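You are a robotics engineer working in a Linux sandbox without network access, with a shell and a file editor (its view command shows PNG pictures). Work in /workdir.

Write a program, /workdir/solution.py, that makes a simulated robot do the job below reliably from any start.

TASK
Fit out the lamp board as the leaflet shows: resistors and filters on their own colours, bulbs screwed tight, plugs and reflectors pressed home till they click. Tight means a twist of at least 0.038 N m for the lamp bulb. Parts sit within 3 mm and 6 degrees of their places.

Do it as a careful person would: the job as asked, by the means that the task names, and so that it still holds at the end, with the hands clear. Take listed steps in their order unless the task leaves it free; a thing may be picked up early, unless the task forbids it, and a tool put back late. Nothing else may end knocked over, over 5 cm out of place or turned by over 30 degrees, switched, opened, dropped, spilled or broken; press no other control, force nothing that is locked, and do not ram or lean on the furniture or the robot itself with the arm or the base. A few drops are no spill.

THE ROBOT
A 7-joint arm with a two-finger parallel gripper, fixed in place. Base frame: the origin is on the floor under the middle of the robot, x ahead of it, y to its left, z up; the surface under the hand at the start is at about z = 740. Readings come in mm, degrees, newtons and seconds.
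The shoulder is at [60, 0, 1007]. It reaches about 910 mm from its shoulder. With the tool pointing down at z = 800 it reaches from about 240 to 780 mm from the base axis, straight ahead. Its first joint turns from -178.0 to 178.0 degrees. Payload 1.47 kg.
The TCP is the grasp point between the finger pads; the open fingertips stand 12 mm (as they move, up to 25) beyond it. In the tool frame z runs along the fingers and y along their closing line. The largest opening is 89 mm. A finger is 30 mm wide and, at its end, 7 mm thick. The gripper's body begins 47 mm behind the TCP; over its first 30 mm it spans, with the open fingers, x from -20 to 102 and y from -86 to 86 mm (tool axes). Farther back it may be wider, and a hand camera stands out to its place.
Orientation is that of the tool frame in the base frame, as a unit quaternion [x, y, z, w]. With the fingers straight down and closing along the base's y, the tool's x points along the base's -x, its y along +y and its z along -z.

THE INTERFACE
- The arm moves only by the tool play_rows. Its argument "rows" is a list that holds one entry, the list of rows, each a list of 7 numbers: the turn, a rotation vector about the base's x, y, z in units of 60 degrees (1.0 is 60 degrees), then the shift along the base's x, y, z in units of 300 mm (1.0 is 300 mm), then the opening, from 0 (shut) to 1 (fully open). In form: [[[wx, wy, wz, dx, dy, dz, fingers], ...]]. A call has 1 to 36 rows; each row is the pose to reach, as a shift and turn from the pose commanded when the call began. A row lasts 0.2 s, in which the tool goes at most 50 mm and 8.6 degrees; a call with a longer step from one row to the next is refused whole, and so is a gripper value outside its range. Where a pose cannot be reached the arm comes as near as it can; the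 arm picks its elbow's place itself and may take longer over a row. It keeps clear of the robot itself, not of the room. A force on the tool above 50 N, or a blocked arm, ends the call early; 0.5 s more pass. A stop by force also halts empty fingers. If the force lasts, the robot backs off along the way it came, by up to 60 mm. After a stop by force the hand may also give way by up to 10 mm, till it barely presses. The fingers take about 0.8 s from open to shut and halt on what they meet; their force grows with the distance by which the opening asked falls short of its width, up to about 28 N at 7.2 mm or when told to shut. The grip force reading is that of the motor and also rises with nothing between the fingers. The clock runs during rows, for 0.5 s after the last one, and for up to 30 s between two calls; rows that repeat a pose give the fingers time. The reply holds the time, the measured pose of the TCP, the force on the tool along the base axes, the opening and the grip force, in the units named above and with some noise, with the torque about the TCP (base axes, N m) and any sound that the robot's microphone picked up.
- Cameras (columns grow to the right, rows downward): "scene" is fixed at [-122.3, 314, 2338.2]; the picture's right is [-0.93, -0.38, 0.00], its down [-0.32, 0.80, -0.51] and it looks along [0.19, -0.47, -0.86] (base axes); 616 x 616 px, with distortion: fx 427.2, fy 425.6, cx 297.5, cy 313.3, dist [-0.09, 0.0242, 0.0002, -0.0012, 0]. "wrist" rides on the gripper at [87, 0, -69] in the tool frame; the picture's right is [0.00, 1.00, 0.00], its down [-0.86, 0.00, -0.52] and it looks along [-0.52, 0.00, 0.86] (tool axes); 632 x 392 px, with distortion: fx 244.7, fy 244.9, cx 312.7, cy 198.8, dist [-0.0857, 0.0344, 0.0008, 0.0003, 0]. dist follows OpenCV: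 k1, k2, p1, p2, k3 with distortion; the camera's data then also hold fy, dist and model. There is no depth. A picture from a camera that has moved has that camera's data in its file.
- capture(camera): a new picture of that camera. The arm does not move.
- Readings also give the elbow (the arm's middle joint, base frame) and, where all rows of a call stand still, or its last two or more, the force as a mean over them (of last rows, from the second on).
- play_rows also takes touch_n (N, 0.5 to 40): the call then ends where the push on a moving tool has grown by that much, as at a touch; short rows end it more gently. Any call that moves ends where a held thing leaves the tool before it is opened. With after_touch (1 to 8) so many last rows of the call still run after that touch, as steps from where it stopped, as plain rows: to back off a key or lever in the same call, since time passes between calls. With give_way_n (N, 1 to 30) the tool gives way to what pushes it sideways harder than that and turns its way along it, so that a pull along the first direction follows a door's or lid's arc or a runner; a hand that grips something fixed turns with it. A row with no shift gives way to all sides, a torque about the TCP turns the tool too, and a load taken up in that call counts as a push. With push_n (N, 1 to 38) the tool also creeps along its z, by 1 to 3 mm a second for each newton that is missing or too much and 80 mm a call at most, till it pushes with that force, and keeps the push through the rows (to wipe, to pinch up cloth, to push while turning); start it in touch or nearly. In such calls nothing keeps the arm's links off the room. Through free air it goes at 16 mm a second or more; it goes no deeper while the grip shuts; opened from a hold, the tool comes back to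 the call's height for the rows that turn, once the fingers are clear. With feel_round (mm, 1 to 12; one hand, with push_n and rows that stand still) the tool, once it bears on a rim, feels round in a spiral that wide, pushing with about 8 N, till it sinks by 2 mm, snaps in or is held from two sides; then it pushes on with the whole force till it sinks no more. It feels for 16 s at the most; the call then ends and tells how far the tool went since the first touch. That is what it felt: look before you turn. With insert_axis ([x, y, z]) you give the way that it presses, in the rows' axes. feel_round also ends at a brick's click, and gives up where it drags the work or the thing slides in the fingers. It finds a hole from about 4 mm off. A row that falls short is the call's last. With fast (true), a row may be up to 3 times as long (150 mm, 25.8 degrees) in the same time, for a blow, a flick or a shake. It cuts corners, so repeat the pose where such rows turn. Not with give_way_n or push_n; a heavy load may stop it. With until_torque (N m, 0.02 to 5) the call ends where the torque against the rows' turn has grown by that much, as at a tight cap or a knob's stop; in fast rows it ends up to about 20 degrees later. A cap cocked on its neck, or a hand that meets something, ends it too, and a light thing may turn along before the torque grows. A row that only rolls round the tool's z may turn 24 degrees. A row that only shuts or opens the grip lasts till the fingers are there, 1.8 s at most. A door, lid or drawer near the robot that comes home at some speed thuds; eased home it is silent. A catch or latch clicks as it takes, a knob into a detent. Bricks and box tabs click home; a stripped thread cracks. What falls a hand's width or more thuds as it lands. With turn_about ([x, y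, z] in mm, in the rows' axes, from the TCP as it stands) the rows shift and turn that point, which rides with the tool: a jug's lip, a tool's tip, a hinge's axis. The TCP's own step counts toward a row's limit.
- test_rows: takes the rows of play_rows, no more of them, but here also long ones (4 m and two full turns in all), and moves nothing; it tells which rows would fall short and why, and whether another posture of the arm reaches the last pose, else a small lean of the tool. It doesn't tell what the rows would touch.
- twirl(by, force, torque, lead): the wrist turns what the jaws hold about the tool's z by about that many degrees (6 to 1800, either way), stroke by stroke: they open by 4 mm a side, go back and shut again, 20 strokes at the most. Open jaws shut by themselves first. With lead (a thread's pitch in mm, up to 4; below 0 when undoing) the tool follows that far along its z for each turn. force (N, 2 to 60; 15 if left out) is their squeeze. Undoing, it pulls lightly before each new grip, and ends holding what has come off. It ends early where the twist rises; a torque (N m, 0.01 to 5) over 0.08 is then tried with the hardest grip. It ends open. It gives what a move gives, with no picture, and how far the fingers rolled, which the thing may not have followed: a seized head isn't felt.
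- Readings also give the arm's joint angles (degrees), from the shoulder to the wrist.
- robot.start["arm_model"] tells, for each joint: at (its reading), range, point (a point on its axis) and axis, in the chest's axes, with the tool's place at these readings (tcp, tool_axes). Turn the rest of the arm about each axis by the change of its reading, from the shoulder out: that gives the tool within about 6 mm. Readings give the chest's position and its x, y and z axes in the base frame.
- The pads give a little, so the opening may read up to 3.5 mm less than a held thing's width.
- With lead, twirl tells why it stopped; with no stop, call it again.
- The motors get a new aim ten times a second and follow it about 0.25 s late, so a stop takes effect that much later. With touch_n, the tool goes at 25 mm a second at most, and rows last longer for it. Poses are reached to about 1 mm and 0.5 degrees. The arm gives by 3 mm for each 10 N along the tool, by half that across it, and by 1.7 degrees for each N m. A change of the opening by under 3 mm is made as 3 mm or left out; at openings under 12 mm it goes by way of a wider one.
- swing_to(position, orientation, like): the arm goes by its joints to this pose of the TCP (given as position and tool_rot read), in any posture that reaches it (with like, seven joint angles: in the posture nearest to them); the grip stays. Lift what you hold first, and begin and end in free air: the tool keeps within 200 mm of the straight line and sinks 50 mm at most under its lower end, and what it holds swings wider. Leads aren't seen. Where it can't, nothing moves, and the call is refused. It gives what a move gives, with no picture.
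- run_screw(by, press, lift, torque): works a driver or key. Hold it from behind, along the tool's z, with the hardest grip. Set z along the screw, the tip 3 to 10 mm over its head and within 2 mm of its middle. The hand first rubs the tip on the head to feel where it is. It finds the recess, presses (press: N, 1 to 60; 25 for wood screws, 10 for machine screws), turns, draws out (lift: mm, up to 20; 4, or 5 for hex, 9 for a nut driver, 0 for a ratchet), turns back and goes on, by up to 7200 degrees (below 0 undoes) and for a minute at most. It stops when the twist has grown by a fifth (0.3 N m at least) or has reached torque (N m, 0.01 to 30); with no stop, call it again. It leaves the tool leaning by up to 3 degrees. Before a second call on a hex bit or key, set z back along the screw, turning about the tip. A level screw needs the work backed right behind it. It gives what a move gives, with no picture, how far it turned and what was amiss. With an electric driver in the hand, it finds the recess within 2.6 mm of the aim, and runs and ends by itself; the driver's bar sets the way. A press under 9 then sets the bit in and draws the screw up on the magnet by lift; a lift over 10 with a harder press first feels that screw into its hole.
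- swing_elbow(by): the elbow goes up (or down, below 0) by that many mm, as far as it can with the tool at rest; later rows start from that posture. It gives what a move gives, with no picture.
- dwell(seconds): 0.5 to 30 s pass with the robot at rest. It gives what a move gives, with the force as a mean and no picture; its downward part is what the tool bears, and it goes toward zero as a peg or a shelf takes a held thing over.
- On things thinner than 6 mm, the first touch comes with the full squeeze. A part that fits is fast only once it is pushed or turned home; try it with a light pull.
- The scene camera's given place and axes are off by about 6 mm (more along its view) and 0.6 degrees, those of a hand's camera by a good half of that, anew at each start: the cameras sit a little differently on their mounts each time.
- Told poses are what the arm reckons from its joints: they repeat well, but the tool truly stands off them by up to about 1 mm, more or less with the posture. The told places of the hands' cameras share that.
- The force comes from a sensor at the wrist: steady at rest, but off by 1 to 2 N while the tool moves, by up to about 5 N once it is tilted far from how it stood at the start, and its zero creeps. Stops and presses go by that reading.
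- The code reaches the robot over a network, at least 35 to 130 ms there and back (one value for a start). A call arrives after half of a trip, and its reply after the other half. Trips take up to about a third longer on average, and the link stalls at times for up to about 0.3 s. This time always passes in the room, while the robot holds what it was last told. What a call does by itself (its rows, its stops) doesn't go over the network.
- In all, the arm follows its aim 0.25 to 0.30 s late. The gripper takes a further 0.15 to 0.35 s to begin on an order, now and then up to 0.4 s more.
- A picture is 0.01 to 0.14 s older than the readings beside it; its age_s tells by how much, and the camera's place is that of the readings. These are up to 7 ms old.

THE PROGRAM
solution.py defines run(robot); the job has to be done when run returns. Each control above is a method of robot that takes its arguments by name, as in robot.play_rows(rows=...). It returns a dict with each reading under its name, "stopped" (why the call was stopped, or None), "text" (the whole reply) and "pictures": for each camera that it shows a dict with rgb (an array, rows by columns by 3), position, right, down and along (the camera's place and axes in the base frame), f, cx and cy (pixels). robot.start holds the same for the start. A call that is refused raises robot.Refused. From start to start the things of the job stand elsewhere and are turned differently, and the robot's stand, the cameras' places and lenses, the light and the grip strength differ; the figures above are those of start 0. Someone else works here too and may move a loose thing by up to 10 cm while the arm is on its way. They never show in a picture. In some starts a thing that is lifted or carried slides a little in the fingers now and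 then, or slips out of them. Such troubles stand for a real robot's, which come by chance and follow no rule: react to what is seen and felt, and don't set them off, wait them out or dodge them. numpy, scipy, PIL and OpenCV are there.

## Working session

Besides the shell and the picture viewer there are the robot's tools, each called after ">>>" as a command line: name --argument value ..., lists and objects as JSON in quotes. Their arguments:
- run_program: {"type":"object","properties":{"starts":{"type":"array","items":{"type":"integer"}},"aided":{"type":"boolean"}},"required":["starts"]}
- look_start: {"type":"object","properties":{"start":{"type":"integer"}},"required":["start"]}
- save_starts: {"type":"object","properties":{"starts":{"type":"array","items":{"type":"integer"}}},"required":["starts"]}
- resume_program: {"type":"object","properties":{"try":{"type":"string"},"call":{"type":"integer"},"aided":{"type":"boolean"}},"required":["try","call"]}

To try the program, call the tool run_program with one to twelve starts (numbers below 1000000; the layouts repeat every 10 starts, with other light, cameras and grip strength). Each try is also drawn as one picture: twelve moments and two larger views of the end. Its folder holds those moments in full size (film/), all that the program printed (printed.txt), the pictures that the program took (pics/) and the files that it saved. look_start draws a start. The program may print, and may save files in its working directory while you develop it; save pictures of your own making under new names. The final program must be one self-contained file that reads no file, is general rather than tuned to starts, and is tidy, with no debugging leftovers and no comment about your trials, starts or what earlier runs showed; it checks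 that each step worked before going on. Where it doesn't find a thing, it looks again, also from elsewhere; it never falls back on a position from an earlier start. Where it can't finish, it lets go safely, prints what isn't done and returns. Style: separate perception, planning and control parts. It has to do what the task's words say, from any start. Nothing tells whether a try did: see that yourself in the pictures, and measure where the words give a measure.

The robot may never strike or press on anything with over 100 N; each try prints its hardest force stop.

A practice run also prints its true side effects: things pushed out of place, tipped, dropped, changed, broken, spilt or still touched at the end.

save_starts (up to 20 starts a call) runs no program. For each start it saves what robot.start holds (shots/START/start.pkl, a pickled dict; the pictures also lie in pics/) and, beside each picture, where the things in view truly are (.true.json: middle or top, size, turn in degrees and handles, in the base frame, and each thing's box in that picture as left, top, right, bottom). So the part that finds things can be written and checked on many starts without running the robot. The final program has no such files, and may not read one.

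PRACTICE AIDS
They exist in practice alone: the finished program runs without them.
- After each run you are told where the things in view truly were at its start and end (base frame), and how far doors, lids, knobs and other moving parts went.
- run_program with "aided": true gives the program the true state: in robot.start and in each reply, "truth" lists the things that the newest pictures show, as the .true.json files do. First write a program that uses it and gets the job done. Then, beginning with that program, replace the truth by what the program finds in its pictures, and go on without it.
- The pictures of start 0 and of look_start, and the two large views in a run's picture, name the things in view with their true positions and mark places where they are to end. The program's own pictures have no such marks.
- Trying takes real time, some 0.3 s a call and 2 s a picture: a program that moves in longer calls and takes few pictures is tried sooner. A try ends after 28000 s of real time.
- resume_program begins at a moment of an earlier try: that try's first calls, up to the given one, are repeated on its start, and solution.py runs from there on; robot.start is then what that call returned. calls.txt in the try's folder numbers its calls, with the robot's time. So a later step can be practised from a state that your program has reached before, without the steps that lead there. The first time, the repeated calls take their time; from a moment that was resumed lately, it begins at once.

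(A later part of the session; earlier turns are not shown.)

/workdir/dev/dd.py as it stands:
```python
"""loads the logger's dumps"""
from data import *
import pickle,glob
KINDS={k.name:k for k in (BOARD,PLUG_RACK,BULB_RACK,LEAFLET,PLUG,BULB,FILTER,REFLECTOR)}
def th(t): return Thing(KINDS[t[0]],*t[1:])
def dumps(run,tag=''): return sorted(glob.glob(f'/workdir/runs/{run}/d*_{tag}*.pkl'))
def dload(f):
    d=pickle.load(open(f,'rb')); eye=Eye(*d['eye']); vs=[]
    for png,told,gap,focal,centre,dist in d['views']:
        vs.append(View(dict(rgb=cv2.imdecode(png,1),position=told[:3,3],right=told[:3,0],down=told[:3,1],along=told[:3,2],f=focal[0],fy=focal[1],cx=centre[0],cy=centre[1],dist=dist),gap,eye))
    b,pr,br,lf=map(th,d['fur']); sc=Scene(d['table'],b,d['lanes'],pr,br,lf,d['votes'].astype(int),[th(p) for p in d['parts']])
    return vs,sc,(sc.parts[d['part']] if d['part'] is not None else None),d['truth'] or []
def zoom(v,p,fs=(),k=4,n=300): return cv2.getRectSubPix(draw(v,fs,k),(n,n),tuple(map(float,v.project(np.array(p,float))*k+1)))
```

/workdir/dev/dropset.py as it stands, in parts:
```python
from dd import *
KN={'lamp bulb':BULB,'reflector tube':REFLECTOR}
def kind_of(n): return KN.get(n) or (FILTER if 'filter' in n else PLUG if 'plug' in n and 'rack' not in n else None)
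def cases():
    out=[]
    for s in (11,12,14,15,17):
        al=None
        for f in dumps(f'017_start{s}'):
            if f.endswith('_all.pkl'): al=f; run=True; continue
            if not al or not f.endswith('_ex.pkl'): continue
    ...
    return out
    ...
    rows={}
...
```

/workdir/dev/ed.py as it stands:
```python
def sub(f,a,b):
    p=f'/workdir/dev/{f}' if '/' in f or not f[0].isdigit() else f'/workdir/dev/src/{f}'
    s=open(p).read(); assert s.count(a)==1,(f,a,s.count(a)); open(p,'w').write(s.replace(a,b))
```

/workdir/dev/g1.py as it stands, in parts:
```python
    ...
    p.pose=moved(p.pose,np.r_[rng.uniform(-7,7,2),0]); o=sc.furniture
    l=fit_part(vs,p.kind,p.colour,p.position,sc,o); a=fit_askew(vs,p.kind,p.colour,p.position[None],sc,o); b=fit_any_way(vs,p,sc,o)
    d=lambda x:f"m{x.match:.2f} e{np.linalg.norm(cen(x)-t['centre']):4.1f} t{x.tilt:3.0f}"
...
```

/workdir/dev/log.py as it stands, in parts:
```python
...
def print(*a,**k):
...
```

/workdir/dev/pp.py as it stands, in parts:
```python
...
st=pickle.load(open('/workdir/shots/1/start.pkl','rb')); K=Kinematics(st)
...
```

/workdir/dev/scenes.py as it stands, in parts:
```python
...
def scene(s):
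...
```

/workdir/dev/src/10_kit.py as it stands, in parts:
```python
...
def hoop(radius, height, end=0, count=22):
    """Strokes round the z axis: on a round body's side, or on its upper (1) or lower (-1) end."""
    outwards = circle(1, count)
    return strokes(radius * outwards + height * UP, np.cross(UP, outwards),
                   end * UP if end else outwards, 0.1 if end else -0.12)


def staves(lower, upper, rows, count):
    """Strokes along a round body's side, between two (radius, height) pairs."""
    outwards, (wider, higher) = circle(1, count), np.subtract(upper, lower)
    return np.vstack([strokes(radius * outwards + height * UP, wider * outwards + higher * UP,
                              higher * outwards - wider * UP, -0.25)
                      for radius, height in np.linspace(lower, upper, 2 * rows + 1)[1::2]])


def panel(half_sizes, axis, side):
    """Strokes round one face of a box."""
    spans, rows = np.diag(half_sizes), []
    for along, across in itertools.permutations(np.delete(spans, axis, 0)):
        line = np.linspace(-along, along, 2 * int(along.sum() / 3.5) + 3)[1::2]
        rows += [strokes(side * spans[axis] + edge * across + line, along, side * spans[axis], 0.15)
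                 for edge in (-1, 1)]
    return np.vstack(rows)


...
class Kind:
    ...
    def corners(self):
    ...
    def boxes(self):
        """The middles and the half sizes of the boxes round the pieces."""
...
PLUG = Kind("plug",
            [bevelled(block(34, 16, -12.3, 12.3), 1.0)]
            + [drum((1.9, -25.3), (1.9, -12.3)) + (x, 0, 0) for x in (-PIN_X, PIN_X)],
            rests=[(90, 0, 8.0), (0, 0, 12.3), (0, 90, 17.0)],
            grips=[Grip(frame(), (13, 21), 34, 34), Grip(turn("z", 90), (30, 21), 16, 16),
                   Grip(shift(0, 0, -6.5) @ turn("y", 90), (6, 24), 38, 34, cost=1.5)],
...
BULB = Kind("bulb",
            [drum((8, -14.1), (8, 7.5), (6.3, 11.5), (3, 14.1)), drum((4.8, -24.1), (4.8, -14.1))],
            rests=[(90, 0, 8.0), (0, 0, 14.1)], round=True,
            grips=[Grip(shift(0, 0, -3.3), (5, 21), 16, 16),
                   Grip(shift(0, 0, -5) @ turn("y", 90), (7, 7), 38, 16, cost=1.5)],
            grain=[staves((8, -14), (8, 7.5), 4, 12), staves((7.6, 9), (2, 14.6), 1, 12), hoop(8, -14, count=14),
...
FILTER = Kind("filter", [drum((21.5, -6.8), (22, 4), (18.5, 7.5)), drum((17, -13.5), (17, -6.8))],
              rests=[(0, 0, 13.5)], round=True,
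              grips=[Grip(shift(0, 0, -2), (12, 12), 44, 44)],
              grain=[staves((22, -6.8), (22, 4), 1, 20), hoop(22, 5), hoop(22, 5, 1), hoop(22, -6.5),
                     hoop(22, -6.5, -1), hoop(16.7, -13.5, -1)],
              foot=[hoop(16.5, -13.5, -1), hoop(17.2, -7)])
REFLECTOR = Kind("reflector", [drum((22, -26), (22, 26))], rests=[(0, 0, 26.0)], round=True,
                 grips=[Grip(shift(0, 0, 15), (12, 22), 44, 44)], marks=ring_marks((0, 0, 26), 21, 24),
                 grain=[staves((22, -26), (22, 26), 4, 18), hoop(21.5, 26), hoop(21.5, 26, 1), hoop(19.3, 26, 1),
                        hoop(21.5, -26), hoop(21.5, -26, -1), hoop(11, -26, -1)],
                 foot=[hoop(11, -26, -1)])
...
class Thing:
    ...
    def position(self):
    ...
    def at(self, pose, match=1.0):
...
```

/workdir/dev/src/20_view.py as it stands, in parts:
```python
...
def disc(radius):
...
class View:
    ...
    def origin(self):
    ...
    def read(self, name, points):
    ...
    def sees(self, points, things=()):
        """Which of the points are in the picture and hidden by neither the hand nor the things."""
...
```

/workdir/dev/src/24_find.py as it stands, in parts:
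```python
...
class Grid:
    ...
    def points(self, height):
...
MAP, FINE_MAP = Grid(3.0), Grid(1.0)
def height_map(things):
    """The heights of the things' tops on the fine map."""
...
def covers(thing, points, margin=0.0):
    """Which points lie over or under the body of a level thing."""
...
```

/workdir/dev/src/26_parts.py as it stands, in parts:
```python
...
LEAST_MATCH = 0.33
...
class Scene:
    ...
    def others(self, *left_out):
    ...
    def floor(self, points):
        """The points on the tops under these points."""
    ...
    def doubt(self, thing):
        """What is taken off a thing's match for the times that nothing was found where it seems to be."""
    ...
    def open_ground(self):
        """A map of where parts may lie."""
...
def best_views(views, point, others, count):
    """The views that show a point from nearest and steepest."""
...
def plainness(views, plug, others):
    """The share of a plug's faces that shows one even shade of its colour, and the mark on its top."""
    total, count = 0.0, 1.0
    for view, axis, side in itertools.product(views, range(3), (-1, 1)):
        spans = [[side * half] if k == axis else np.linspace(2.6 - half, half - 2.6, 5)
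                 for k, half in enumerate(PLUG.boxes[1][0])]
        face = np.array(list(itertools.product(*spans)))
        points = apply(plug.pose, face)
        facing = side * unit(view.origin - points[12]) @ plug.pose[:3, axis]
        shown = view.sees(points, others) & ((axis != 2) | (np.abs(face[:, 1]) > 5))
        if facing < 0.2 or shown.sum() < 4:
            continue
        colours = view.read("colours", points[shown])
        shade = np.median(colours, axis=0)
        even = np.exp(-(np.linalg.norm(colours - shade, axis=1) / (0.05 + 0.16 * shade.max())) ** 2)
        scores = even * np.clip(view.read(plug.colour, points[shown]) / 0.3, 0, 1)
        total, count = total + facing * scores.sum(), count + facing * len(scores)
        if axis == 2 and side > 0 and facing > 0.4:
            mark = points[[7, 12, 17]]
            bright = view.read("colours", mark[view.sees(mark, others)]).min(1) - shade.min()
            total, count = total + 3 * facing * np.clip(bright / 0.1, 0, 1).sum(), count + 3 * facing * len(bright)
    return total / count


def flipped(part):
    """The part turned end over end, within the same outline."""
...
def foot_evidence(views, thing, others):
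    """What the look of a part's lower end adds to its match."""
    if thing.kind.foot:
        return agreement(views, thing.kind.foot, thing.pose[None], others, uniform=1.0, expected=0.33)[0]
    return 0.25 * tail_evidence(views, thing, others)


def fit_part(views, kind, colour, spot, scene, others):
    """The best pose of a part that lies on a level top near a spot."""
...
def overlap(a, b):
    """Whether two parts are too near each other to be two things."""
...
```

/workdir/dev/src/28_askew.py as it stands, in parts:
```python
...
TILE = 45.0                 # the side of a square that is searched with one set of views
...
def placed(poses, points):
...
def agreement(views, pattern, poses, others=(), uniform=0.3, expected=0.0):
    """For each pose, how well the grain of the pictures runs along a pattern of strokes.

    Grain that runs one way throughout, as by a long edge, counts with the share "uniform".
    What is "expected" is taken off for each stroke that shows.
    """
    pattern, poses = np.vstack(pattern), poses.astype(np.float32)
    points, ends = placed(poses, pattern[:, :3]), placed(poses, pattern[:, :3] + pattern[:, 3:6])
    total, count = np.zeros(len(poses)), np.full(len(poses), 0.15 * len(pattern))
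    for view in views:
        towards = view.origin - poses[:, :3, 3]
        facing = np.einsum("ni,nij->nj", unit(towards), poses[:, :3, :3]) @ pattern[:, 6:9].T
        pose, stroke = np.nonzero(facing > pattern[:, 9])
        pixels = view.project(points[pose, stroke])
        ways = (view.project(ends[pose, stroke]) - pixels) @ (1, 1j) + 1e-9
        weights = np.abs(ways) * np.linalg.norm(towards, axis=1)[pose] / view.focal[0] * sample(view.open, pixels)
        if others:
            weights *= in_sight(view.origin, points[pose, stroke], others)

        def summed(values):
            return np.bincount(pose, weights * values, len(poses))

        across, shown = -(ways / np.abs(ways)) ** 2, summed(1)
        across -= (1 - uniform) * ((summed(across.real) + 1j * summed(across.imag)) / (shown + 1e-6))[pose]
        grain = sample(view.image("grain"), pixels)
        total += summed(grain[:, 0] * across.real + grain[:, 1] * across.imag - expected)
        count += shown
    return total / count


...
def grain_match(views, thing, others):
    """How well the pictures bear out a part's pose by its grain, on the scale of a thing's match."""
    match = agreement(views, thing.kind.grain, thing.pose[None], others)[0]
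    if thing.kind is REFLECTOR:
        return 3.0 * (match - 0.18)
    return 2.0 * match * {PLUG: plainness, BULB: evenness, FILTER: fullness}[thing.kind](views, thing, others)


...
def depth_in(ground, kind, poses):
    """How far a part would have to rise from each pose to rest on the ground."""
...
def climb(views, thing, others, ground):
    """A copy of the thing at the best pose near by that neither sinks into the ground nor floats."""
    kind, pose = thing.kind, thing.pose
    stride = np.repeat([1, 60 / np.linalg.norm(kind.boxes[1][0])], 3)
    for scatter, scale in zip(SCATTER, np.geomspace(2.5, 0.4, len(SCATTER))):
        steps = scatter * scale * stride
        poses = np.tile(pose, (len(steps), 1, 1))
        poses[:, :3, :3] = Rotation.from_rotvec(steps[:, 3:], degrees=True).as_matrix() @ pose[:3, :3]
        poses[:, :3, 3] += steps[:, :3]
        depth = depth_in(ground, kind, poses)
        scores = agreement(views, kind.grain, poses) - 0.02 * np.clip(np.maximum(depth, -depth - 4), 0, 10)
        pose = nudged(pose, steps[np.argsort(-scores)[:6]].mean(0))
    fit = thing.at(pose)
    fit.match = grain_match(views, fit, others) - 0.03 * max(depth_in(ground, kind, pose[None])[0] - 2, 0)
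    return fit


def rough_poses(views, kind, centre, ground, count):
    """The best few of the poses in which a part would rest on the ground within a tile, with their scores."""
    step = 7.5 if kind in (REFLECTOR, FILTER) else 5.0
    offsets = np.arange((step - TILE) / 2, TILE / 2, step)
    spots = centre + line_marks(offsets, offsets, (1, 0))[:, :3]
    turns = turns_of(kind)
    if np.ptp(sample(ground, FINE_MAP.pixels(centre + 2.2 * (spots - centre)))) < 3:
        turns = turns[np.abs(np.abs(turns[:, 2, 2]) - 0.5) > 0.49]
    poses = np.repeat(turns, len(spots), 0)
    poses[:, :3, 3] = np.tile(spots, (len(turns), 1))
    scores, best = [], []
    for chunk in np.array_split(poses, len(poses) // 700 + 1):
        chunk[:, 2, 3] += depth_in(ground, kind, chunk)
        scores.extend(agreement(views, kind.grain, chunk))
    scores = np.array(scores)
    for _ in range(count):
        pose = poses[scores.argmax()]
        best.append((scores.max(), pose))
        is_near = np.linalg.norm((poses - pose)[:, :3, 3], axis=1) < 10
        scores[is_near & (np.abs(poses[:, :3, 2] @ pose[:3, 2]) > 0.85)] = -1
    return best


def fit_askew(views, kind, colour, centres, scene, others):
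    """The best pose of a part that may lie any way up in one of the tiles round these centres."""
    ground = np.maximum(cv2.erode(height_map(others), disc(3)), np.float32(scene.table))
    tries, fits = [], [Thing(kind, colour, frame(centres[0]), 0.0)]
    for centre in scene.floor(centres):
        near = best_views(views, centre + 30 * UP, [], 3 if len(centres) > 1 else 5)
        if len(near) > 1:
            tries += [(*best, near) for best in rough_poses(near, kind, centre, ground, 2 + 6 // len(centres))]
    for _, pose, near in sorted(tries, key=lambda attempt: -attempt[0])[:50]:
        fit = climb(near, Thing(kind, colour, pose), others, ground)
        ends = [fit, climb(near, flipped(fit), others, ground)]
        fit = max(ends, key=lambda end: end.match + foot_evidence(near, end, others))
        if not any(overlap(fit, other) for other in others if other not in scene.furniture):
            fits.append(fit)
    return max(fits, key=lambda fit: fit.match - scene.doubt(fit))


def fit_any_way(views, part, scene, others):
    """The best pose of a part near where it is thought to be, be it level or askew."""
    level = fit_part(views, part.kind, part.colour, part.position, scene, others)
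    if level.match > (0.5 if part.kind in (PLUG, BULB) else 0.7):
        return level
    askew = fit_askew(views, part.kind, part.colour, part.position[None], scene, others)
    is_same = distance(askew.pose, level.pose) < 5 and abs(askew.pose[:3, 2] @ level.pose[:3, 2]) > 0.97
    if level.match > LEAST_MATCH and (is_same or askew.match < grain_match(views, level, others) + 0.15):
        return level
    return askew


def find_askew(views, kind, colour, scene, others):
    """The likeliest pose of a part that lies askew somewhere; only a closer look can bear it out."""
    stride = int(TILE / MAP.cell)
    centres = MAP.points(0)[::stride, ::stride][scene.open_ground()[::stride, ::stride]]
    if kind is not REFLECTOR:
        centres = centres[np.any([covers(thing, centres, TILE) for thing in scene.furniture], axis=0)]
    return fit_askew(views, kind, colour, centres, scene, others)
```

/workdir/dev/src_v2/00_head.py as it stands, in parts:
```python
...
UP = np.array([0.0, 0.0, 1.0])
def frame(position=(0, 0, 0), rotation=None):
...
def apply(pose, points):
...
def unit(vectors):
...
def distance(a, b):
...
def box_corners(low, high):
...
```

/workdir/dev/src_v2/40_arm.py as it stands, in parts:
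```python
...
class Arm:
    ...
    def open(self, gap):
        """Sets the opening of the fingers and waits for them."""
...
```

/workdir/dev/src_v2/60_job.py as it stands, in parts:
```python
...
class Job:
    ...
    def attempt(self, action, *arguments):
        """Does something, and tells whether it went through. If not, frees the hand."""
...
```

View /workdir/dev/a.png

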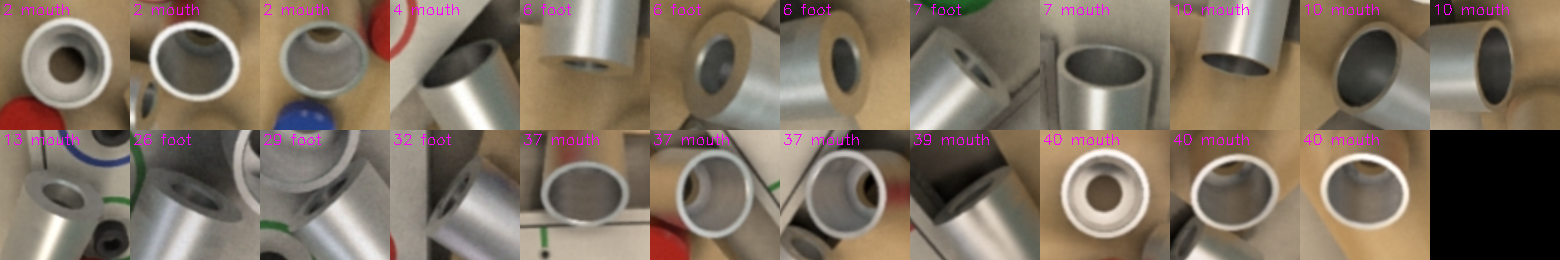

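```bash
cd /workdir/dev; export OMP_NUM_THREADS=1 OPENBLAS_NUM_THREADS=1; python - <<'E'
from ed import sub
A='src/28_askew.py'
sub(A,'''        towards = view.origin - poses[:, :3, 3]
        facing = np.einsum("ni,nij->nj", unit(towards), poses[:, :3, :3]) @ pattern[:, 6:9].T
        pose, stroke = np.nonzero(facing > pattern[:, 9])
''','''        eyes = np.einsum("ni,nij->nj", view.origin - poses[:, :3, 3], poses[:, :3, :3])
        ranges = np.linalg.norm(eyes, axis=1)
        facing = eyes @ pattern[:, 6:9].T - np.sum(pattern[:, :3] * pattern[:, 6:9], axis=1)
        pose, stroke = np.nonzero(facing > ranges[:, None] * pattern[:, 9])
''')
sub(A,'np.linalg.norm(towards, axis=1)[pose]','ranges[pose]')
sub('src/10_kit.py','foot=[hoop(16.5, -13.5, -1), hoop(17.2, -7)]','foot=[hoop(16.5, -13.5, -1), hoop(17.2, -7, -1)]')
sub('src/10_kit.py','0.1 if end else -0.12)','0.12 if end else -0.2)')
sub('src/10_kit.py','higher * outwards - wider * UP, -0.25)','higher * outwards - wider * UP, -0.3)')
sub('src/10_kit.py','side * spans[axis], 0.15)','side * spans[axis], 0.1)')
sub('src/26_parts.py','return agreement(views, thing.kind.foot, thing.pose[None], others, uniform=1.0, expected=0.33)[0]','return 2 * agreement(views, thing.kind.foot, thing.pose[None], others, uniform=1.0, expected=0.22)[0]')
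E
python g1.py | grep -v -E "plug"
```

```text
 0 blue filter     T  0 level m0.87 e 1.2 t  0 g1.19 | askew m1.28 e 0.7 t  0 foot  0.00/-0.26 | L 
 1 red filter      T  0 level m0.83 e 1.3 t  0 g0.96 | askew m1.01 e 1.1 t  0 foot  0.00/-0.29 | L 
 2 white reflector T  0 level m0.67 e 1.3 t  0 g0.65 | askew m0.75 e 3.2 t  4 foot  0.00/-0.35 | L 
 3 white bulb      T 90 level m0.56 e 2.6 t 90 g0.23 | askew m0.39 e 2.5 t 80 foot  0.17/ 0.04 | L 
 4 white reflector T101 level m0.00 e13.5 t  0 g-0.62 | askew m0.57 e 0.5 t102 foot  0.00/-0.41 | A 
 6 white reflector T115 level m0.07 e21.3 t  0 g-0.49 | askew m0.67 e 2.3 t113 foot  0.62/ 0.00 | A 
 7 white reflector T 90 level m0.10 e13.5 t  0 g-0.52 | askew m0.47 e 1.7 t 91 foot  0.14/-0.24 | A 
 8 green filter    T180 level m0.44 e 1.5 t180 g0.76 | askew m0.90 e 2.0 t172 foot  0.53/ 0.00 | L 
 9 white bulb      T 90 level m0.70 e 0.6 t 90 g0.35 | askew m0.38 e 1.7 t 82 foot  0.16/ 0.03 | L 
10 white reflector T 63 level m0.06 e24.2 t  0 g-0.64 | askew m0.72 e 2.2 t 66 foot  0.00/-0.50 | A 
11 red filter      T  0 level m0.92 e 0.6 t  0 g0.98 | askew m1.04 e 0.5 t  0 foot  0.00/-0.26 | L 
13 white reflector T 91 level m0.14 e13.9 t  0 g-0.43 | askew m0.37 e 1.6 t 90 foot  0.75/ 0.00 | A 
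14 blue filter     T180 level m0.68 e 1.3 t180 g1.06 | askew m1.02 e 1.2 t178 foot  0.47/ 0.00 | L 
15 green filter    T  0 level m0.90 e 1.0 t  0 g1.07 | askew m1.10 e 0.8 t  0 foot  0.00/-0.27 | L 
16 white bulb      T 90 level m0.84 e 1.0 t 90 g0.35 | askew m0.41 e 1.1 t 84 foot  0.16/ 0.03 | L 
17 white reflector T  0 level m0.78 e 1.6 t  0 g0.77 | askew m0.64 e 6.9 t 12 foot  0.00/-0.33 | L 
18 blue filter     T 90 level m0.26 e15.7 t  0 g0.16 | askew m0.67 e 1.2 t 91 foot  0.21/ 0.00 | A 
19 white bulb      T 90 level m0.88 e 1.7 t 90 g0.40 | askew m0.45 e 2.5 t 88 foot  0.17/ 0.02 | L 
20 white reflector T  0 level m0.78 e 1.3 t  0 g0.58 | askew m0.68 e 2.2 t  3 foot  0.00/-0.32 | L 
21 red filter      T  0 level m0.92 e 1.0 t  0 g1.17 | askew m1.18 e 0.9 t  1 foot  0.00/-0.29 | L 
22 white bulb      T 90 level m0.40 e 1.3 t 90 g0.10 | askew m0.17 e12.5 t 41 foot  0.09/ 0.08 | L 
23 green filter    T180 level m0.58 e 1.4 t180 g0.97 | askew m1.00 e 1.3 t179 foot  0.56/ 0.00 | L 
25 white reflector T  0 level m0.80 e 1.1 t  0 g0.61 | askew m0.70 e 1.5 t  3 foot  0.00/-0.29 | L 
26 white reflector T 90 level m0.09 e 7.4 t  0 g-0.46 | askew m0.38 e 1.1 t 90 foot  0.21/ 0.00 | A 
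27 white bulb      T 90 level m0.45 e 3.9 t 90 g0.07 | askew m0.21 e 1.0 t 86 foot  0.16/ 0.06 | L 
28 red filter      T180 level m0.63 e 0.9 t180 g1.05 | askew m1.05 e 0.8 t179 foot  0.42/ 0.00 | L 
29 white reflector T 90 level m0.15 e22.8 t  0 g-0.57 | askew m0.39 e 1.4 t 90 foot  0.43/ 0.00 | A 
30 white bulb      T 90 level m0.34 e 3.1 t 90 g0.01 | askew m0.12 e13.5 t 37 foot  0.00/ 0.01 | L 
31 green filter    T 52 level m0.37 e22.6 t  0 g0.44 | askew m0.79 e 1.6 t 49 foot  0.00/-0.13 | A 
32 white reflector T 90 level m0.10 e 6.5 t  0 g-0.44 | askew m0.58 e 0.8 t 90 foot  0.00/ 0.18 | A 
33 white bulb      T 90 level m0.71 e 0.8 t 90 g0.32 | askew m0.36 e 1.2 t 83 foot  0.18/ 0.05 | L 
35 red filter      T  0 level m0.88 e 1.6 t  0 g1.15 | askew m1.17 e 1.4 t  0 foot  0.00/-0.26 | L 
36 green filter    T  0 level m0.91 e 1.6 t  0 g1.16 | askew m1.21 e 1.4 t  1 foot  0.00/-0.25 | L 
37 white reflector T 42 level m0.39 e19.5 t  0 g0.14 | askew m0.82 e 0.7 t 42 foot  0.00/-0.46 | A 
38 white bulb      T 90 level m0.67 e 2.3 t 90 g0.33 | askew m0.41 e 1.9 t 83 foot  0.16/ 0.04 | L 
39 white reflector T 85 level m0.09 e22.6 t  0 g-0.50 | askew m0.61 e 1.6 t 94 foot  0.00/ 0.01 | A BAD
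40 white reflector T  0 level m0.81 e 1.5 t  0 g0.83 | askew m0.91 e 1.9 t  3 foot  0.00/-0.35 | L 
42 white bulb      T 90 level m0.82 e 1.4 t 90 g0.41 | askew m0.47 e 2.2 t 82 foot  0.15/ 0.04 | L 
43 blue filter     T180 level m0.67 e 0.7 t180 g0.94 | askew m1.09 e 1.4 t180 foot  0.46/ 0.00 | L 
```

```bash
cd /workdir/dev; export OMP_NUM_THREADS=1 OPENBLAS_NUM_THREADS=1; python - <<'E'
from ed import sub
A='src/28_askew.py'
sub(A,'''    fit = thing.at(pose)
    fit.match = grain_match(views, fit, others) - 0.03 * max(depth_in(ground, kind, pose[None])[0] - 2, 0)
    return fit
''','''    ends = [thing.at(pose), flipped(thing.at(pose))]
    for end in ends:
        end.match = grain_match(views, end, others) - 0.03 * max(depth_in(ground, kind, end.pose[None])[0] - 2, 0)
    return max(ends, key=lambda end: end.match + foot_evidence(views, end, others))
''')
s=open(A).read(); a=s.index('def fit_askew')
s=s[:a]+'''def fit_askew(views, kind, colour, centres, scene, others):
    """Poses of a part that may lie any way up in the tiles round these centres, the likeliest first."""
    ground = np.maximum(cv2.erode(height_map(others), disc(3)), np.float32(scene.table))
    tries, found = [], []
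    for centre in scene.floor(centres):
        near = best_views(views, centre + 30 * UP, [], 3 if len(centres) > 1 else 6)
        if len(near) > 1:
            tries += [(*best, near) for best in rough_poses(near, kind, centre, ground, 2 + 8 // len(centres))]
    fits = [climb(near, Thing(kind, colour, pose), others, ground)
            for _, pose, near in sorted(tries, key=lambda attempt: -attempt[0])[:70]]
    for fit in sorted(fits, key=lambda fit: scene.doubt(fit) - fit.match):
        if not any(overlap(fit, other) for other in others + found if other not in scene.furniture):
            found.append(fit)
    return found


def fit_any_way(views, part, scene, others):
    """The best pose of a part near where it is thought to be, be it level or askew."""
    level = fit_part(views, part.kind, part.colour, part.position, scene, others)
    if level.match > (0.5 if part.kind in (PLUG, BULB) else 0.7):
        return level
    askew = (fit_askew(views, part.kind, part.colour, part.position[None], scene, others) + [level])[0]
    is_same = distance(askew.pose, level.pose) < 5 and abs(askew.pose[:3, 2] @ level.pose[:3, 2]) > 0.97
    if level.match > LEAST_MATCH and (is_same or askew.match < grain_match(views, level, others) + 0.15):
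        return level
    return askew


def find_askew(views, kind, colour, scene):
    """Where a part might lie askew, the likeliest first; only a closer look can tell."""
    stride = int(TILE / MAP.cell)
    centres = MAP.points(0)[::stride, ::stride][scene.open_ground()[::stride, ::stride]]
    if kind in (PLUG, BULB):
        centres = centres[np.any([covers(thing, centres, TILE) for thing in scene.furniture], axis=0)]
    return [fit for fit in fit_askew(views, kind, colour, centres, scene, scene.others())
            if fit.match - scene.doubt(fit) > LEAST_MATCH / 3]
'''
open(A,'w').write(s)
E
sed -i 's/p.position\[None\],sc,o);/p.position[None],sc,o)[0];/' g1.py
cat > g3.py <<'E'
from dropset import *
cen=lambda p:apply(p.pose,(p.kind.corners.min(0)+p.kind.corners.max(0))/2)
# false alarms in close views: ask for each kind at a spot beside the examined part
rng=np.random.default_rng(0); res={}
for i,(al,f) in enumerate(cases()):
    vs,sc,p,tr=dload(f)
    for kind,col in ((REFLECTOR,'white'),(PLUG,'black'),(BULB,'white'),(FILTER,'blue')):
        a=rng.uniform(0,6.3); spot=p.position+55*np.array([np.cos(a),np.sin(a),0])
        if any(kind_of(t['name']) is kind and np.linalg.norm((spot-t['centre'])[:2])<60 for t in tr): continue
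        fs=fit_askew(vs,kind,col,spot[None],sc,sc.others())
        if fs: res.setdefault(kind.name,[]).append((round(float(fs[0].match),2),i))
for k,v in res.items(): print(k,len(v),sorted(v)[::-1][:8])
E
cat > g4.py <<'E'
from dropset import *
cen=lambda p:apply(p.pose,(p.kind.corners.min(0)+p.kind.corners.max(0))/2)
def show(fits,p): return ' '.join(f"{f.match:.2f}"+(f"*{np.linalg.norm(cen(f)-p):.0f}t{f.tilt:.0f}" if np.linalg.norm(cen(f)-p)<16 else f"@{f.position[0]:.0f},{f.position[1]:.0f}") for f in fits[:6])
for fs,kind,col,p in ((['017_start19/d0160_sv','017_start19/d0169_bd'],PLUG,'black',(539,-143,754)),(['017_start19/d0182_sv','017_start19/d0191_bd'],PLUG,'black',(539,-143,754)),(['016_start0/d0353_sv','016_start0/d0361_bd'],REFLECTOR,'white',None)):
    vs=[]
    for f in fs: v,sc,_,tr=dload(f'/workdir/runs/{f}.pkl'); vs+=v
    if p is None: p=[t['centre'] for t in tr if 'refl' in t['name'] and t.get('tilt',0)>10][0]
    t0=time.time(); print(fs[0],show(find_askew(vs,kind,col,sc),p),f'{time.time()-t0:.0f}s',flush=True)
for al in dict.fromkeys(a for a,_ in cases()):
    vs,sc,_,tr=dload(al); tr=[t for t in tr if kind_of(t['name'])]
    sc.parts=[p for p in sc.parts if any(kind_of(t['name']) is p.kind and np.linalg.norm(cen(p)-t['centre'])<5 and abs(t.get('tilt',0)-p.tilt)<20 for t in tr)]
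    for t in tr:
        k=kind_of(t['name'])
        if k in (REFLECTOR,FILTER) and 5<t.get('tilt',0)<175:
            t0=time.time(); print(al[-21:],t['name'],t['tilt'],show(find_askew(vs,k,'white' if k is REFLECTOR else t['name'].split()[0],sc),t['centre']),f'{time.time()-t0:.0f}s',flush=True)
E
(timeout 570 python g3.py > o1.txt 2>&1 & timeout 570 python g4.py > o2.txt 2>&1; wait); cat o1.txt o2.txt
```

```text
plug 38 [(0.2, 4), (0.12, 25), (0.11, 28), (0.1, 1), (0.08, 6), (0.07, 37), (0.06, 35), (0.06, 2)]
bulb 31 [(0.27, 37), (0.22, 26), (0.22, 2), (0.21, 34), (0.21, 4), (0.2, 8), (0.18, 5), (0.17, 7)]
filter 25 [(0.13, 41), (0.06, 34), (0.05, 25), (0.04, 38), (0.03, 42), (0.03, 26), (0.03, 5), (0.03, 2)]
reflector 25 [(0.01, 23), (-0.03, 12), (-0.05, 30), (-0.07, 5), (-0.08, 21), (-0.09, 35), (-0.1, 34), (-0.1, 18)]
017_start19/d0160_sv 0.24@577,-145 0.24@675,138 0.17@690,285 0.14@701,196 0.13@609,-382 0.13@701,178 35s
017_start19/d0182_sv 0.57*1t45 0.27@690,286 0.17@701,199 0.16@618,-384 0.12@700,179 0.12@719,367 33s
016_start0/d0353_sv 0.74*1t56 0.19@591,98 0.12@692,272 21s
start11/d0089_all.pkl reflector tube 101 0.62@621,163 0.59*2t97 0.30@797,-136 0.29@649,-59 0.14@584,140 0.13@606,-105 15s
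start11/d0196_all.pkl reflector tube 115 0.68@756,-136 0.64*1t115 0.22@649,-58 0.16@708,-72 0.15@606,-105 0.11@608,68 16s
start11/d0196_all.pkl reflector tube 90 0.68*2t92 0.64@659,90 0.22@649,-58 0.16@708,-72 0.15@606,-105 0.11@608,68 16s
start12/d0087_all.pkl reflector tube 63 0.77*3t66 0.50@630,-36 0.24@709,267 0.22@634,40 0.19@794,138 17s
start12/d0196_all.pkl reflector tube 63 0.63@670,30 0.44@630,-38 0.13@612,43 13s
start12/d0196_all.pkl reflector tube 91 0.63*1t93 0.44@630,-38 0.13@612,43 13s
start14/d0085_all.pkl blue filter 90 0.66*4t50 0.21@570,-70 0.17@588,-45 0.17@665,-124 0.13@702,274 8s
start14/d0192_all.pkl blue filter 90 0.19@568,-68 0.17@587,-45 0.16@664,-125 0.16@596,20 0.13@580,-9 0.13@566,-80 8s
start15/d0095_all.pkl reflector tube 90 0.49*2t91 0.38@560,-137 0.29@561,-77 13s
start15/d0210_all.pkl green filter 52 0.58*3t50 0.18@575,-112 8s
start15/d0210_all.pkl reflector tube 90 0.69*1t91 0.48@639,-81 0.41@560,-137 0.33@562,-77 0.14@618,-15 13s
start15/d0210_all.pkl reflector tube 90 0.69@608,-254 0.48*3t90 0.41@560,-137 0.33@562,-77 0.14@618,-15 15s
start17/d0093_all.pkl reflector tube 42 0.69@738,33 0.31*3t42 0.23@626,-164 0.16@607,128 0.12@574,-139 16s
start17/d0093_all.pkl reflector tube 85 0.69*5t94 0.31@656,33 0.23@626,-164 0.16@607,128 0.12@574,-139 17s
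start17/d0201_all.pkl reflector tube 42 0.61@691,97 0.27@718,24 0.21@626,-164 0.13@657,17 17s
start17/d0201_all.pkl reflector tube 86 0.61@691,97 0.27@718,24 0.21@626,-164 0.13@657,17 18s
```

```bash
cd /workdir/dev; export OMP_NUM_THREADS=1 OPENBLAS_NUM_THREADS=1; sed -i 's/return 3.0 \* (match - 0.18)/return 2.5 * (match - 0.12)/' src/28_askew.py; cat > g5.py <<'E'
from dropset import *
cen=lambda p:apply(p.pose,(p.kind.corners.min(0)+p.kind.corners.max(0))/2)
p=np.array([539,-143,754.])
sets=[]
for fs in (['d0160_sv','d0169_bd'],['d0182_sv','d0191_bd'],['d0160_sv'],['d0160_sv','d0027_bd']):
    vs=[]
    for f in fs: v,sc,_,tr=dload(f'/workdir/runs/017_start19/{f}.pkl'); vs+=v
    o=sc.others(); ground=np.maximum(cv2.erode(height_map(o),disc(3)),np.float32(sc.table))
    C=MAP.points(0)[::15,::15].reshape(-1,3); C=C[np.linalg.norm((C-p)[:,:2],axis=1)<36]
    print(fs,[ (str(q),q.position.round()) for q in sc.parts if distance(q.pose,frame(p))<70], sc.plug_rack.position)
    for c in sc.floor(C):
        near=best_views(vs,c+30*UP,[],3); print(' tile',c,[v.origin.round().tolist() for v in near])
        for s,pose in rough_poses(near,PLUG,c,ground,5):
            t=Thing(PLUG,'black',pose); f=climb(near,t,o,ground)
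            print(f"    {s:.2f} d{np.linalg.norm(cen(t)-p):.0f} t{t.tilt:.0f} -> m{f.match:.2f} d{np.linalg.norm(cen(f)-p):.0f} t{f.tilt:.0f}",end=' |')
        print()
E
python g5.py
```

```text
['d0160_sv', 'd0169_bd'] [] [ 601.09 -247.61  762.11]
 tile [ 510.   -145.    740.11] [[468.0, 2.0, 1044.0], [583.0, -0.0, 995.0], [450.0, -297.0, 1044.0]]
    0.27 d39 t112 -> m0.09 d31 t67 |    0.21 d32 t90 -> m0.10 d35 t91 |    0.16 d39 t112 -> m0.07 d42 t111 |    0.16 d51 t135 -> m0.03 d42 t45 |    0.16 d40 t180 -> m0.03 d41 t177 |
 tile [ 555.   -145.    740.11] [[637.0, 2.0, 1034.0], [468.0, 2.0, 1044.0], [450.0, -297.0, 1044.0]]
    0.21 d35 t112 -> m0.04 d36 t114 |    0.21 d37 t158 -> m0.24 d39 t156 |    0.21 d2 t45 -> m0.52 d13 t134 |    0.18 d36 t112 -> m0.01 d37 t113 |    0.17 d43 t112 -> m0.01 d45 t113 |
['d0182_sv', 'd0191_bd'] [] [ 600.79 -248.11  762.11]
 tile [ 510.   -145.    740.11] [[468.0, 2.0, 1043.0], [583.0, 2.0, 996.0], [450.0, -297.0, 1044.0]]
    0.27 d39 t112 -> m0.10 d31 t67 |    0.18 d32 t90 -> m0.10 d35 t91 |    0.16 d51 t135 -> m0.02 d41 t44 |    0.15 d35 t158 -> m0.05 d36 t157 |    0.15 d39 t112 -> m0.07 d40 t110 |
 tile [ 555.   -145.    740.11] [[636.0, 3.0, 1035.0], [468.0, 2.0, 1043.0], [450.0, -297.0, 1044.0]]
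    0.21 d2 t45 -> m0.57 d1 t45 |    0.21 d35 t112 -> m0.05 d36 t113 |    0.21 d37 t158 -> m0.27 d39 t156 |    0.20 d36 t112 -> m0.01 d38 t114 |    0.18 d43 t112 -> m0.01 d35 t67 |
['d0160_sv'] [] [ 601.09 -247.61  762.11]
 tile [ 510.   -145.    740.11] [[468.0, 2.0, 1044.0], [450.0, -297.0, 1044.0], [447.0, 300.0, 1044.0]]
    0.29 d39 t112 -> m0.10 d31 t67 |    0.23 d32 t90 -> m0.09 d35 t91 |    0.23 d39 t112 -> m0.09 d41 t115 |    0.18 d38 t112 -> m0.12 d39 t74 |    0.18 d43 t180 -> m0.14 d45 t168 |
 tile [ 555.   -145.    740.11] [[637.0, 2.0, 1034.0], [468.0, 2.0, 1044.0], [450.0, -297.0, 1044.0]]
    0.21 d35 t112 -> m0.04 d36 t114 |    0.21 d37 t158 -> m0.24 d39 t156 |    0.21 d2 t45 -> m0.52 d13 t134 |    0.18 d36 t112 -> m0.01 d37 t113 |    0.17 d43 t112 -> m0.01 d45 t113 |
['d0160_sv', 'd0027_bd'] [] [ 599.98 -247.77  762.  ]
 tile [ 510. -145.  740.] [[468.0, 2.0, 1044.0], [450.0, -297.0, 1044.0], [582.0, 5.0, 986.0]]
    0.26 d39 t112 -> m0.04 d40 t113 |    0.18 d32 t90 -> m0.07 d34 t91 |    0.15 d39 t112 -> m0.07 d40 t110 |    0.15 d12 t180 -> m0.23 d13 t179 |    0.15 d37 t90 -> m0.06 d39 t91 |
 tile [ 555. -145.  740.] [[582.0, 5.0, 986.0], [637.0, 2.0, 1034.0], [468.0, 2.0, 1044.0]]
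    0.24 d34 t112 -> m0.00 d36 t113 |    0.23 d40 t112 -> m0.00 d41 t113 |    0.22 d36 t112 -> m0.00 d36 t114 |    0.22 d9 t112 -> m0.36 d11 t116 |    0.21 d30 t90 -> m0.14 d29 t80 |
```

```bash
cd /workdir/dev; export OMP_NUM_THREADS=1 OPENBLAS_NUM_THREADS=1; python - <<'E'
from ed import sub
A='src/28_askew.py'
sub(A,'def rough_poses(views, kind, centre, ground, count):','def rough_poses(views, kind, colour, centre, ground, count):')
sub(A,'rough_poses(near, kind, centre,','rough_poses(near, kind, colour, centre,')
sub(A,'''        scores.extend(agreement(views, kind.grain, chunk))
''','''        core = placed(chunk, box_corners(*np.outer((-0.6, 0.6), kind.boxes[1][0])))
        filled = np.mean([np.clip(view.read(colour, core) / 0.4, 0, 1) for view in views], axis=(0, 2))
        scores.extend(agreement(views, kind.grain, chunk) * filled ** 3)
''')
P='src/26_parts.py'
sub(P,'''        if axis == 2 and side > 0 and facing > 0.4:
            mark = points[[7, 12, 17]]
            bright = view.read("colours", mark[view.sees(mark, others)]).min(1) - shade.min()
            total, count = total + 3 * facing * np.clip(bright / 0.1, 0, 1).sum(), count + 3 * facing * len(bright)
''','''        if axis == 2 and facing > 0.4:
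            mark = points[[7, 12, 17] if side > 0 else [12] * 3]
            bright = view.read("colours", mark[view.sees(mark, others)]).min(1) - shade.min()
            scores = np.clip(bright / 0.1 if side > 0 else 1.5 - bright / 0.1, 0, 1)
            total, count = total + 3 * facing * scores.sum(), count + 3 * facing * len(scores)
''')
E
sed -i "s/rough_poses(near,PLUG,c,ground,5)/rough_poses(near,PLUG,'black',c,ground,3)/" g5.py; python g5.py | grep -v tile
cat > g6.py <<'E'
# regression over all close looks of the earlier full runs
from dropset import *
cen=lambda p:apply(p.pose,(p.kind.corners.min(0)+p.kind.corners.max(0))/2)
runs=sys.argv[1:]; st={}
for r in runs:
    for f in dumps(r,'ex'):
        vs,sc,p,tr=dload(f)
        if p is None or len(vs)!=2: continue
        ts=[t for t in tr if kind_of(t['name']) is p.kind and np.linalg.norm((cen(p)-t['centre'])[:2])<30]
        o=sc.others(p); l=fit_part(vs,p.kind,p.colour,p.position,sc,o); b=fit_any_way(vs,p,sc,o); A=not np.allclose(b.pose,l.pose)
        if not ts:
            if b.match>.25: print(f[-24:],p,'no truth',f'm{b.match:.2f}',A)
            continue
        t=min(ts,key=lambda t:np.linalg.norm(cen(b)-t['centre'])); e=np.linalg.norm(cen(b)-t['centre']); st.setdefault(p.kind.name,[]).append((e,b.match))
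        if A or e>3.5 or abs(b.tilt-t.get('tilt',0))>8 or b.match<.42: print(f[-24:],p,p.position.round(),f"T{t.get('tilt')} level m{l.match:.2f} e{np.linalg.norm(cen(l)-t['centre']):.1f} t{l.tilt:.0f}",f"-> m{b.match:.2f} e{e:.1f} t{b.tilt:.0f}" if A else '',flush=True)
for k,v in st.items(): print(k,len(v),np.mean(v,0))
E
(timeout 500 python g6.py 016_start{0,3,4,6} 017_start3 > o1.txt 2>&1 & timeout 500 python g6.py 016_start{7,8,9} 017_start{9,19} > o2.txt 2>&1; wait); awk '!s[$2 $3 $4 $5 $6]++' o1.txt o2.txt | head -70
```

```text
['d0160_sv', 'd0169_bd'] [] [ 601.09 -247.61  762.11]
    0.12 d16 t180 -> m0.19 d15 t179 |    0.12 d18 t112 -> m0.17 d22 t110 |    0.08 d17 t112 -> m0.11 d19 t113 |
    0.21 d2 t45 -> m0.54 d1 t46 |    0.17 d9 t90 -> m0.33 d11 t109 |    0.16 d4 t23 -> m0.20 d15 t136 |
['d0182_sv', 'd0191_bd'] [] [ 600.79 -248.11  762.11]
    0.10 d18 t112 -> m0.17 d22 t110 |    0.10 d16 t180 -> m0.19 d17 t179 |    0.08 d17 t112 -> m0.18 d19 t109 |
    0.20 d2 t45 -> m0.57 d1 t45 |    0.16 d4 t23 -> m0.25 d18 t160 |    0.15 d9 t112 -> m0.41 d11 t109 |
['d0160_sv'] [] [ 601.09 -247.61  762.11]
    0.13 d22 t112 -> m0.21 d22 t110 |    0.09 d30 t135 -> m0.27 d30 t137 |    0.08 d12 t158 -> m0.25 d14 t152 |
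    0.21 d2 t45 -> m0.54 d1 t46 |    0.17 d9 t90 -> m0.33 d11 t109 |    0.16 d4 t23 -> m0.20 d15 t136 |
['d0160_sv', 'd0027_bd'] [] [ 599.98 -247.77  762.  ]
    0.10 d12 t180 -> m0.29 d13 t179 |    0.09 d18 t135 -> m0.19 d18 t136 |    0.08 d19 t45 -> m0.10 d25 t130 |
    0.19 d9 t112 -> m0.36 d11 t116 |    0.17 d4 t23 -> m0.45 d16 t149 |    0.14 d16 t112 -> m0.25 d12 t116 |
/016_start0/d0803_ex.pkl green plug [ 732. -250.  748.] T90 level m0.22 e12.3 t90 -> m0.71 e2.0 t86
/016_start3/d1105_ex.pkl black plug no truth m0.70 False
/016_start3/d1126_ex.pkl black plug no truth m0.67 False
/016_start3/d1194_ex.pkl black plug no truth m0.73 False
/016_start3/d1217_ex.pkl black plug no truth m0.71 False
/016_start3/d1869_ex.pkl black plug no truth m0.68 False
/016_start3/d1961_ex.pkl black plug no truth m0.72 False
/016_start3/d2116_ex.pkl black plug no truth m0.74 False
/016_start3/d2741_ex.pkl black plug no truth m0.69 False
/016_start6/d0233_ex.pkl white bulb no truth m0.27 True
/016_start6/d0265_ex.pkl white bulb no truth m0.45 False
/016_start6/d0284_ex.pkl white bulb no truth m0.29 True
/016_start6/d0319_ex.pkl white bulb no truth m0.39 False
/016_start6/d0338_ex.pkl white bulb no truth m0.44 False
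/016_start6/d0370_ex.pkl white bulb no truth m0.41 False
/016_start6/d0415_ex.pkl white bulb no truth m0.28 True
/016_start6/d0422_ex.pkl white bulb no truth m0.40 False
/016_start6/d0496_ex.pkl white bulb no truth m0.25 True
/016_start6/d0562_ex.pkl white bulb no truth m0.43 False
/016_start6/d0786_ex.pkl white bulb no truth m0.26 True
/016_start6/d0839_ex.pkl white bulb no truth m0.37 False
bulb 21 [1.14 0.79]
reflector 14 [0.79 0.67]
filter 13 [1.12 0.91]
plug 110 [0.95 0.71]
/017_start9/d0149_ex.pkl white bulb [758. 343. 773.] T90 level m0.57 e7.5 t90 
/017_start9/d0170_ex.pkl white bulb [765. 344. 748.] T90 level m0.56 e3.9 t90 
bulb 24 [1.69 0.77]
reflector 7 [1.8 0.7]
filter 7 [1.94 0.91]
plug 36 [1.55 0.69]
```

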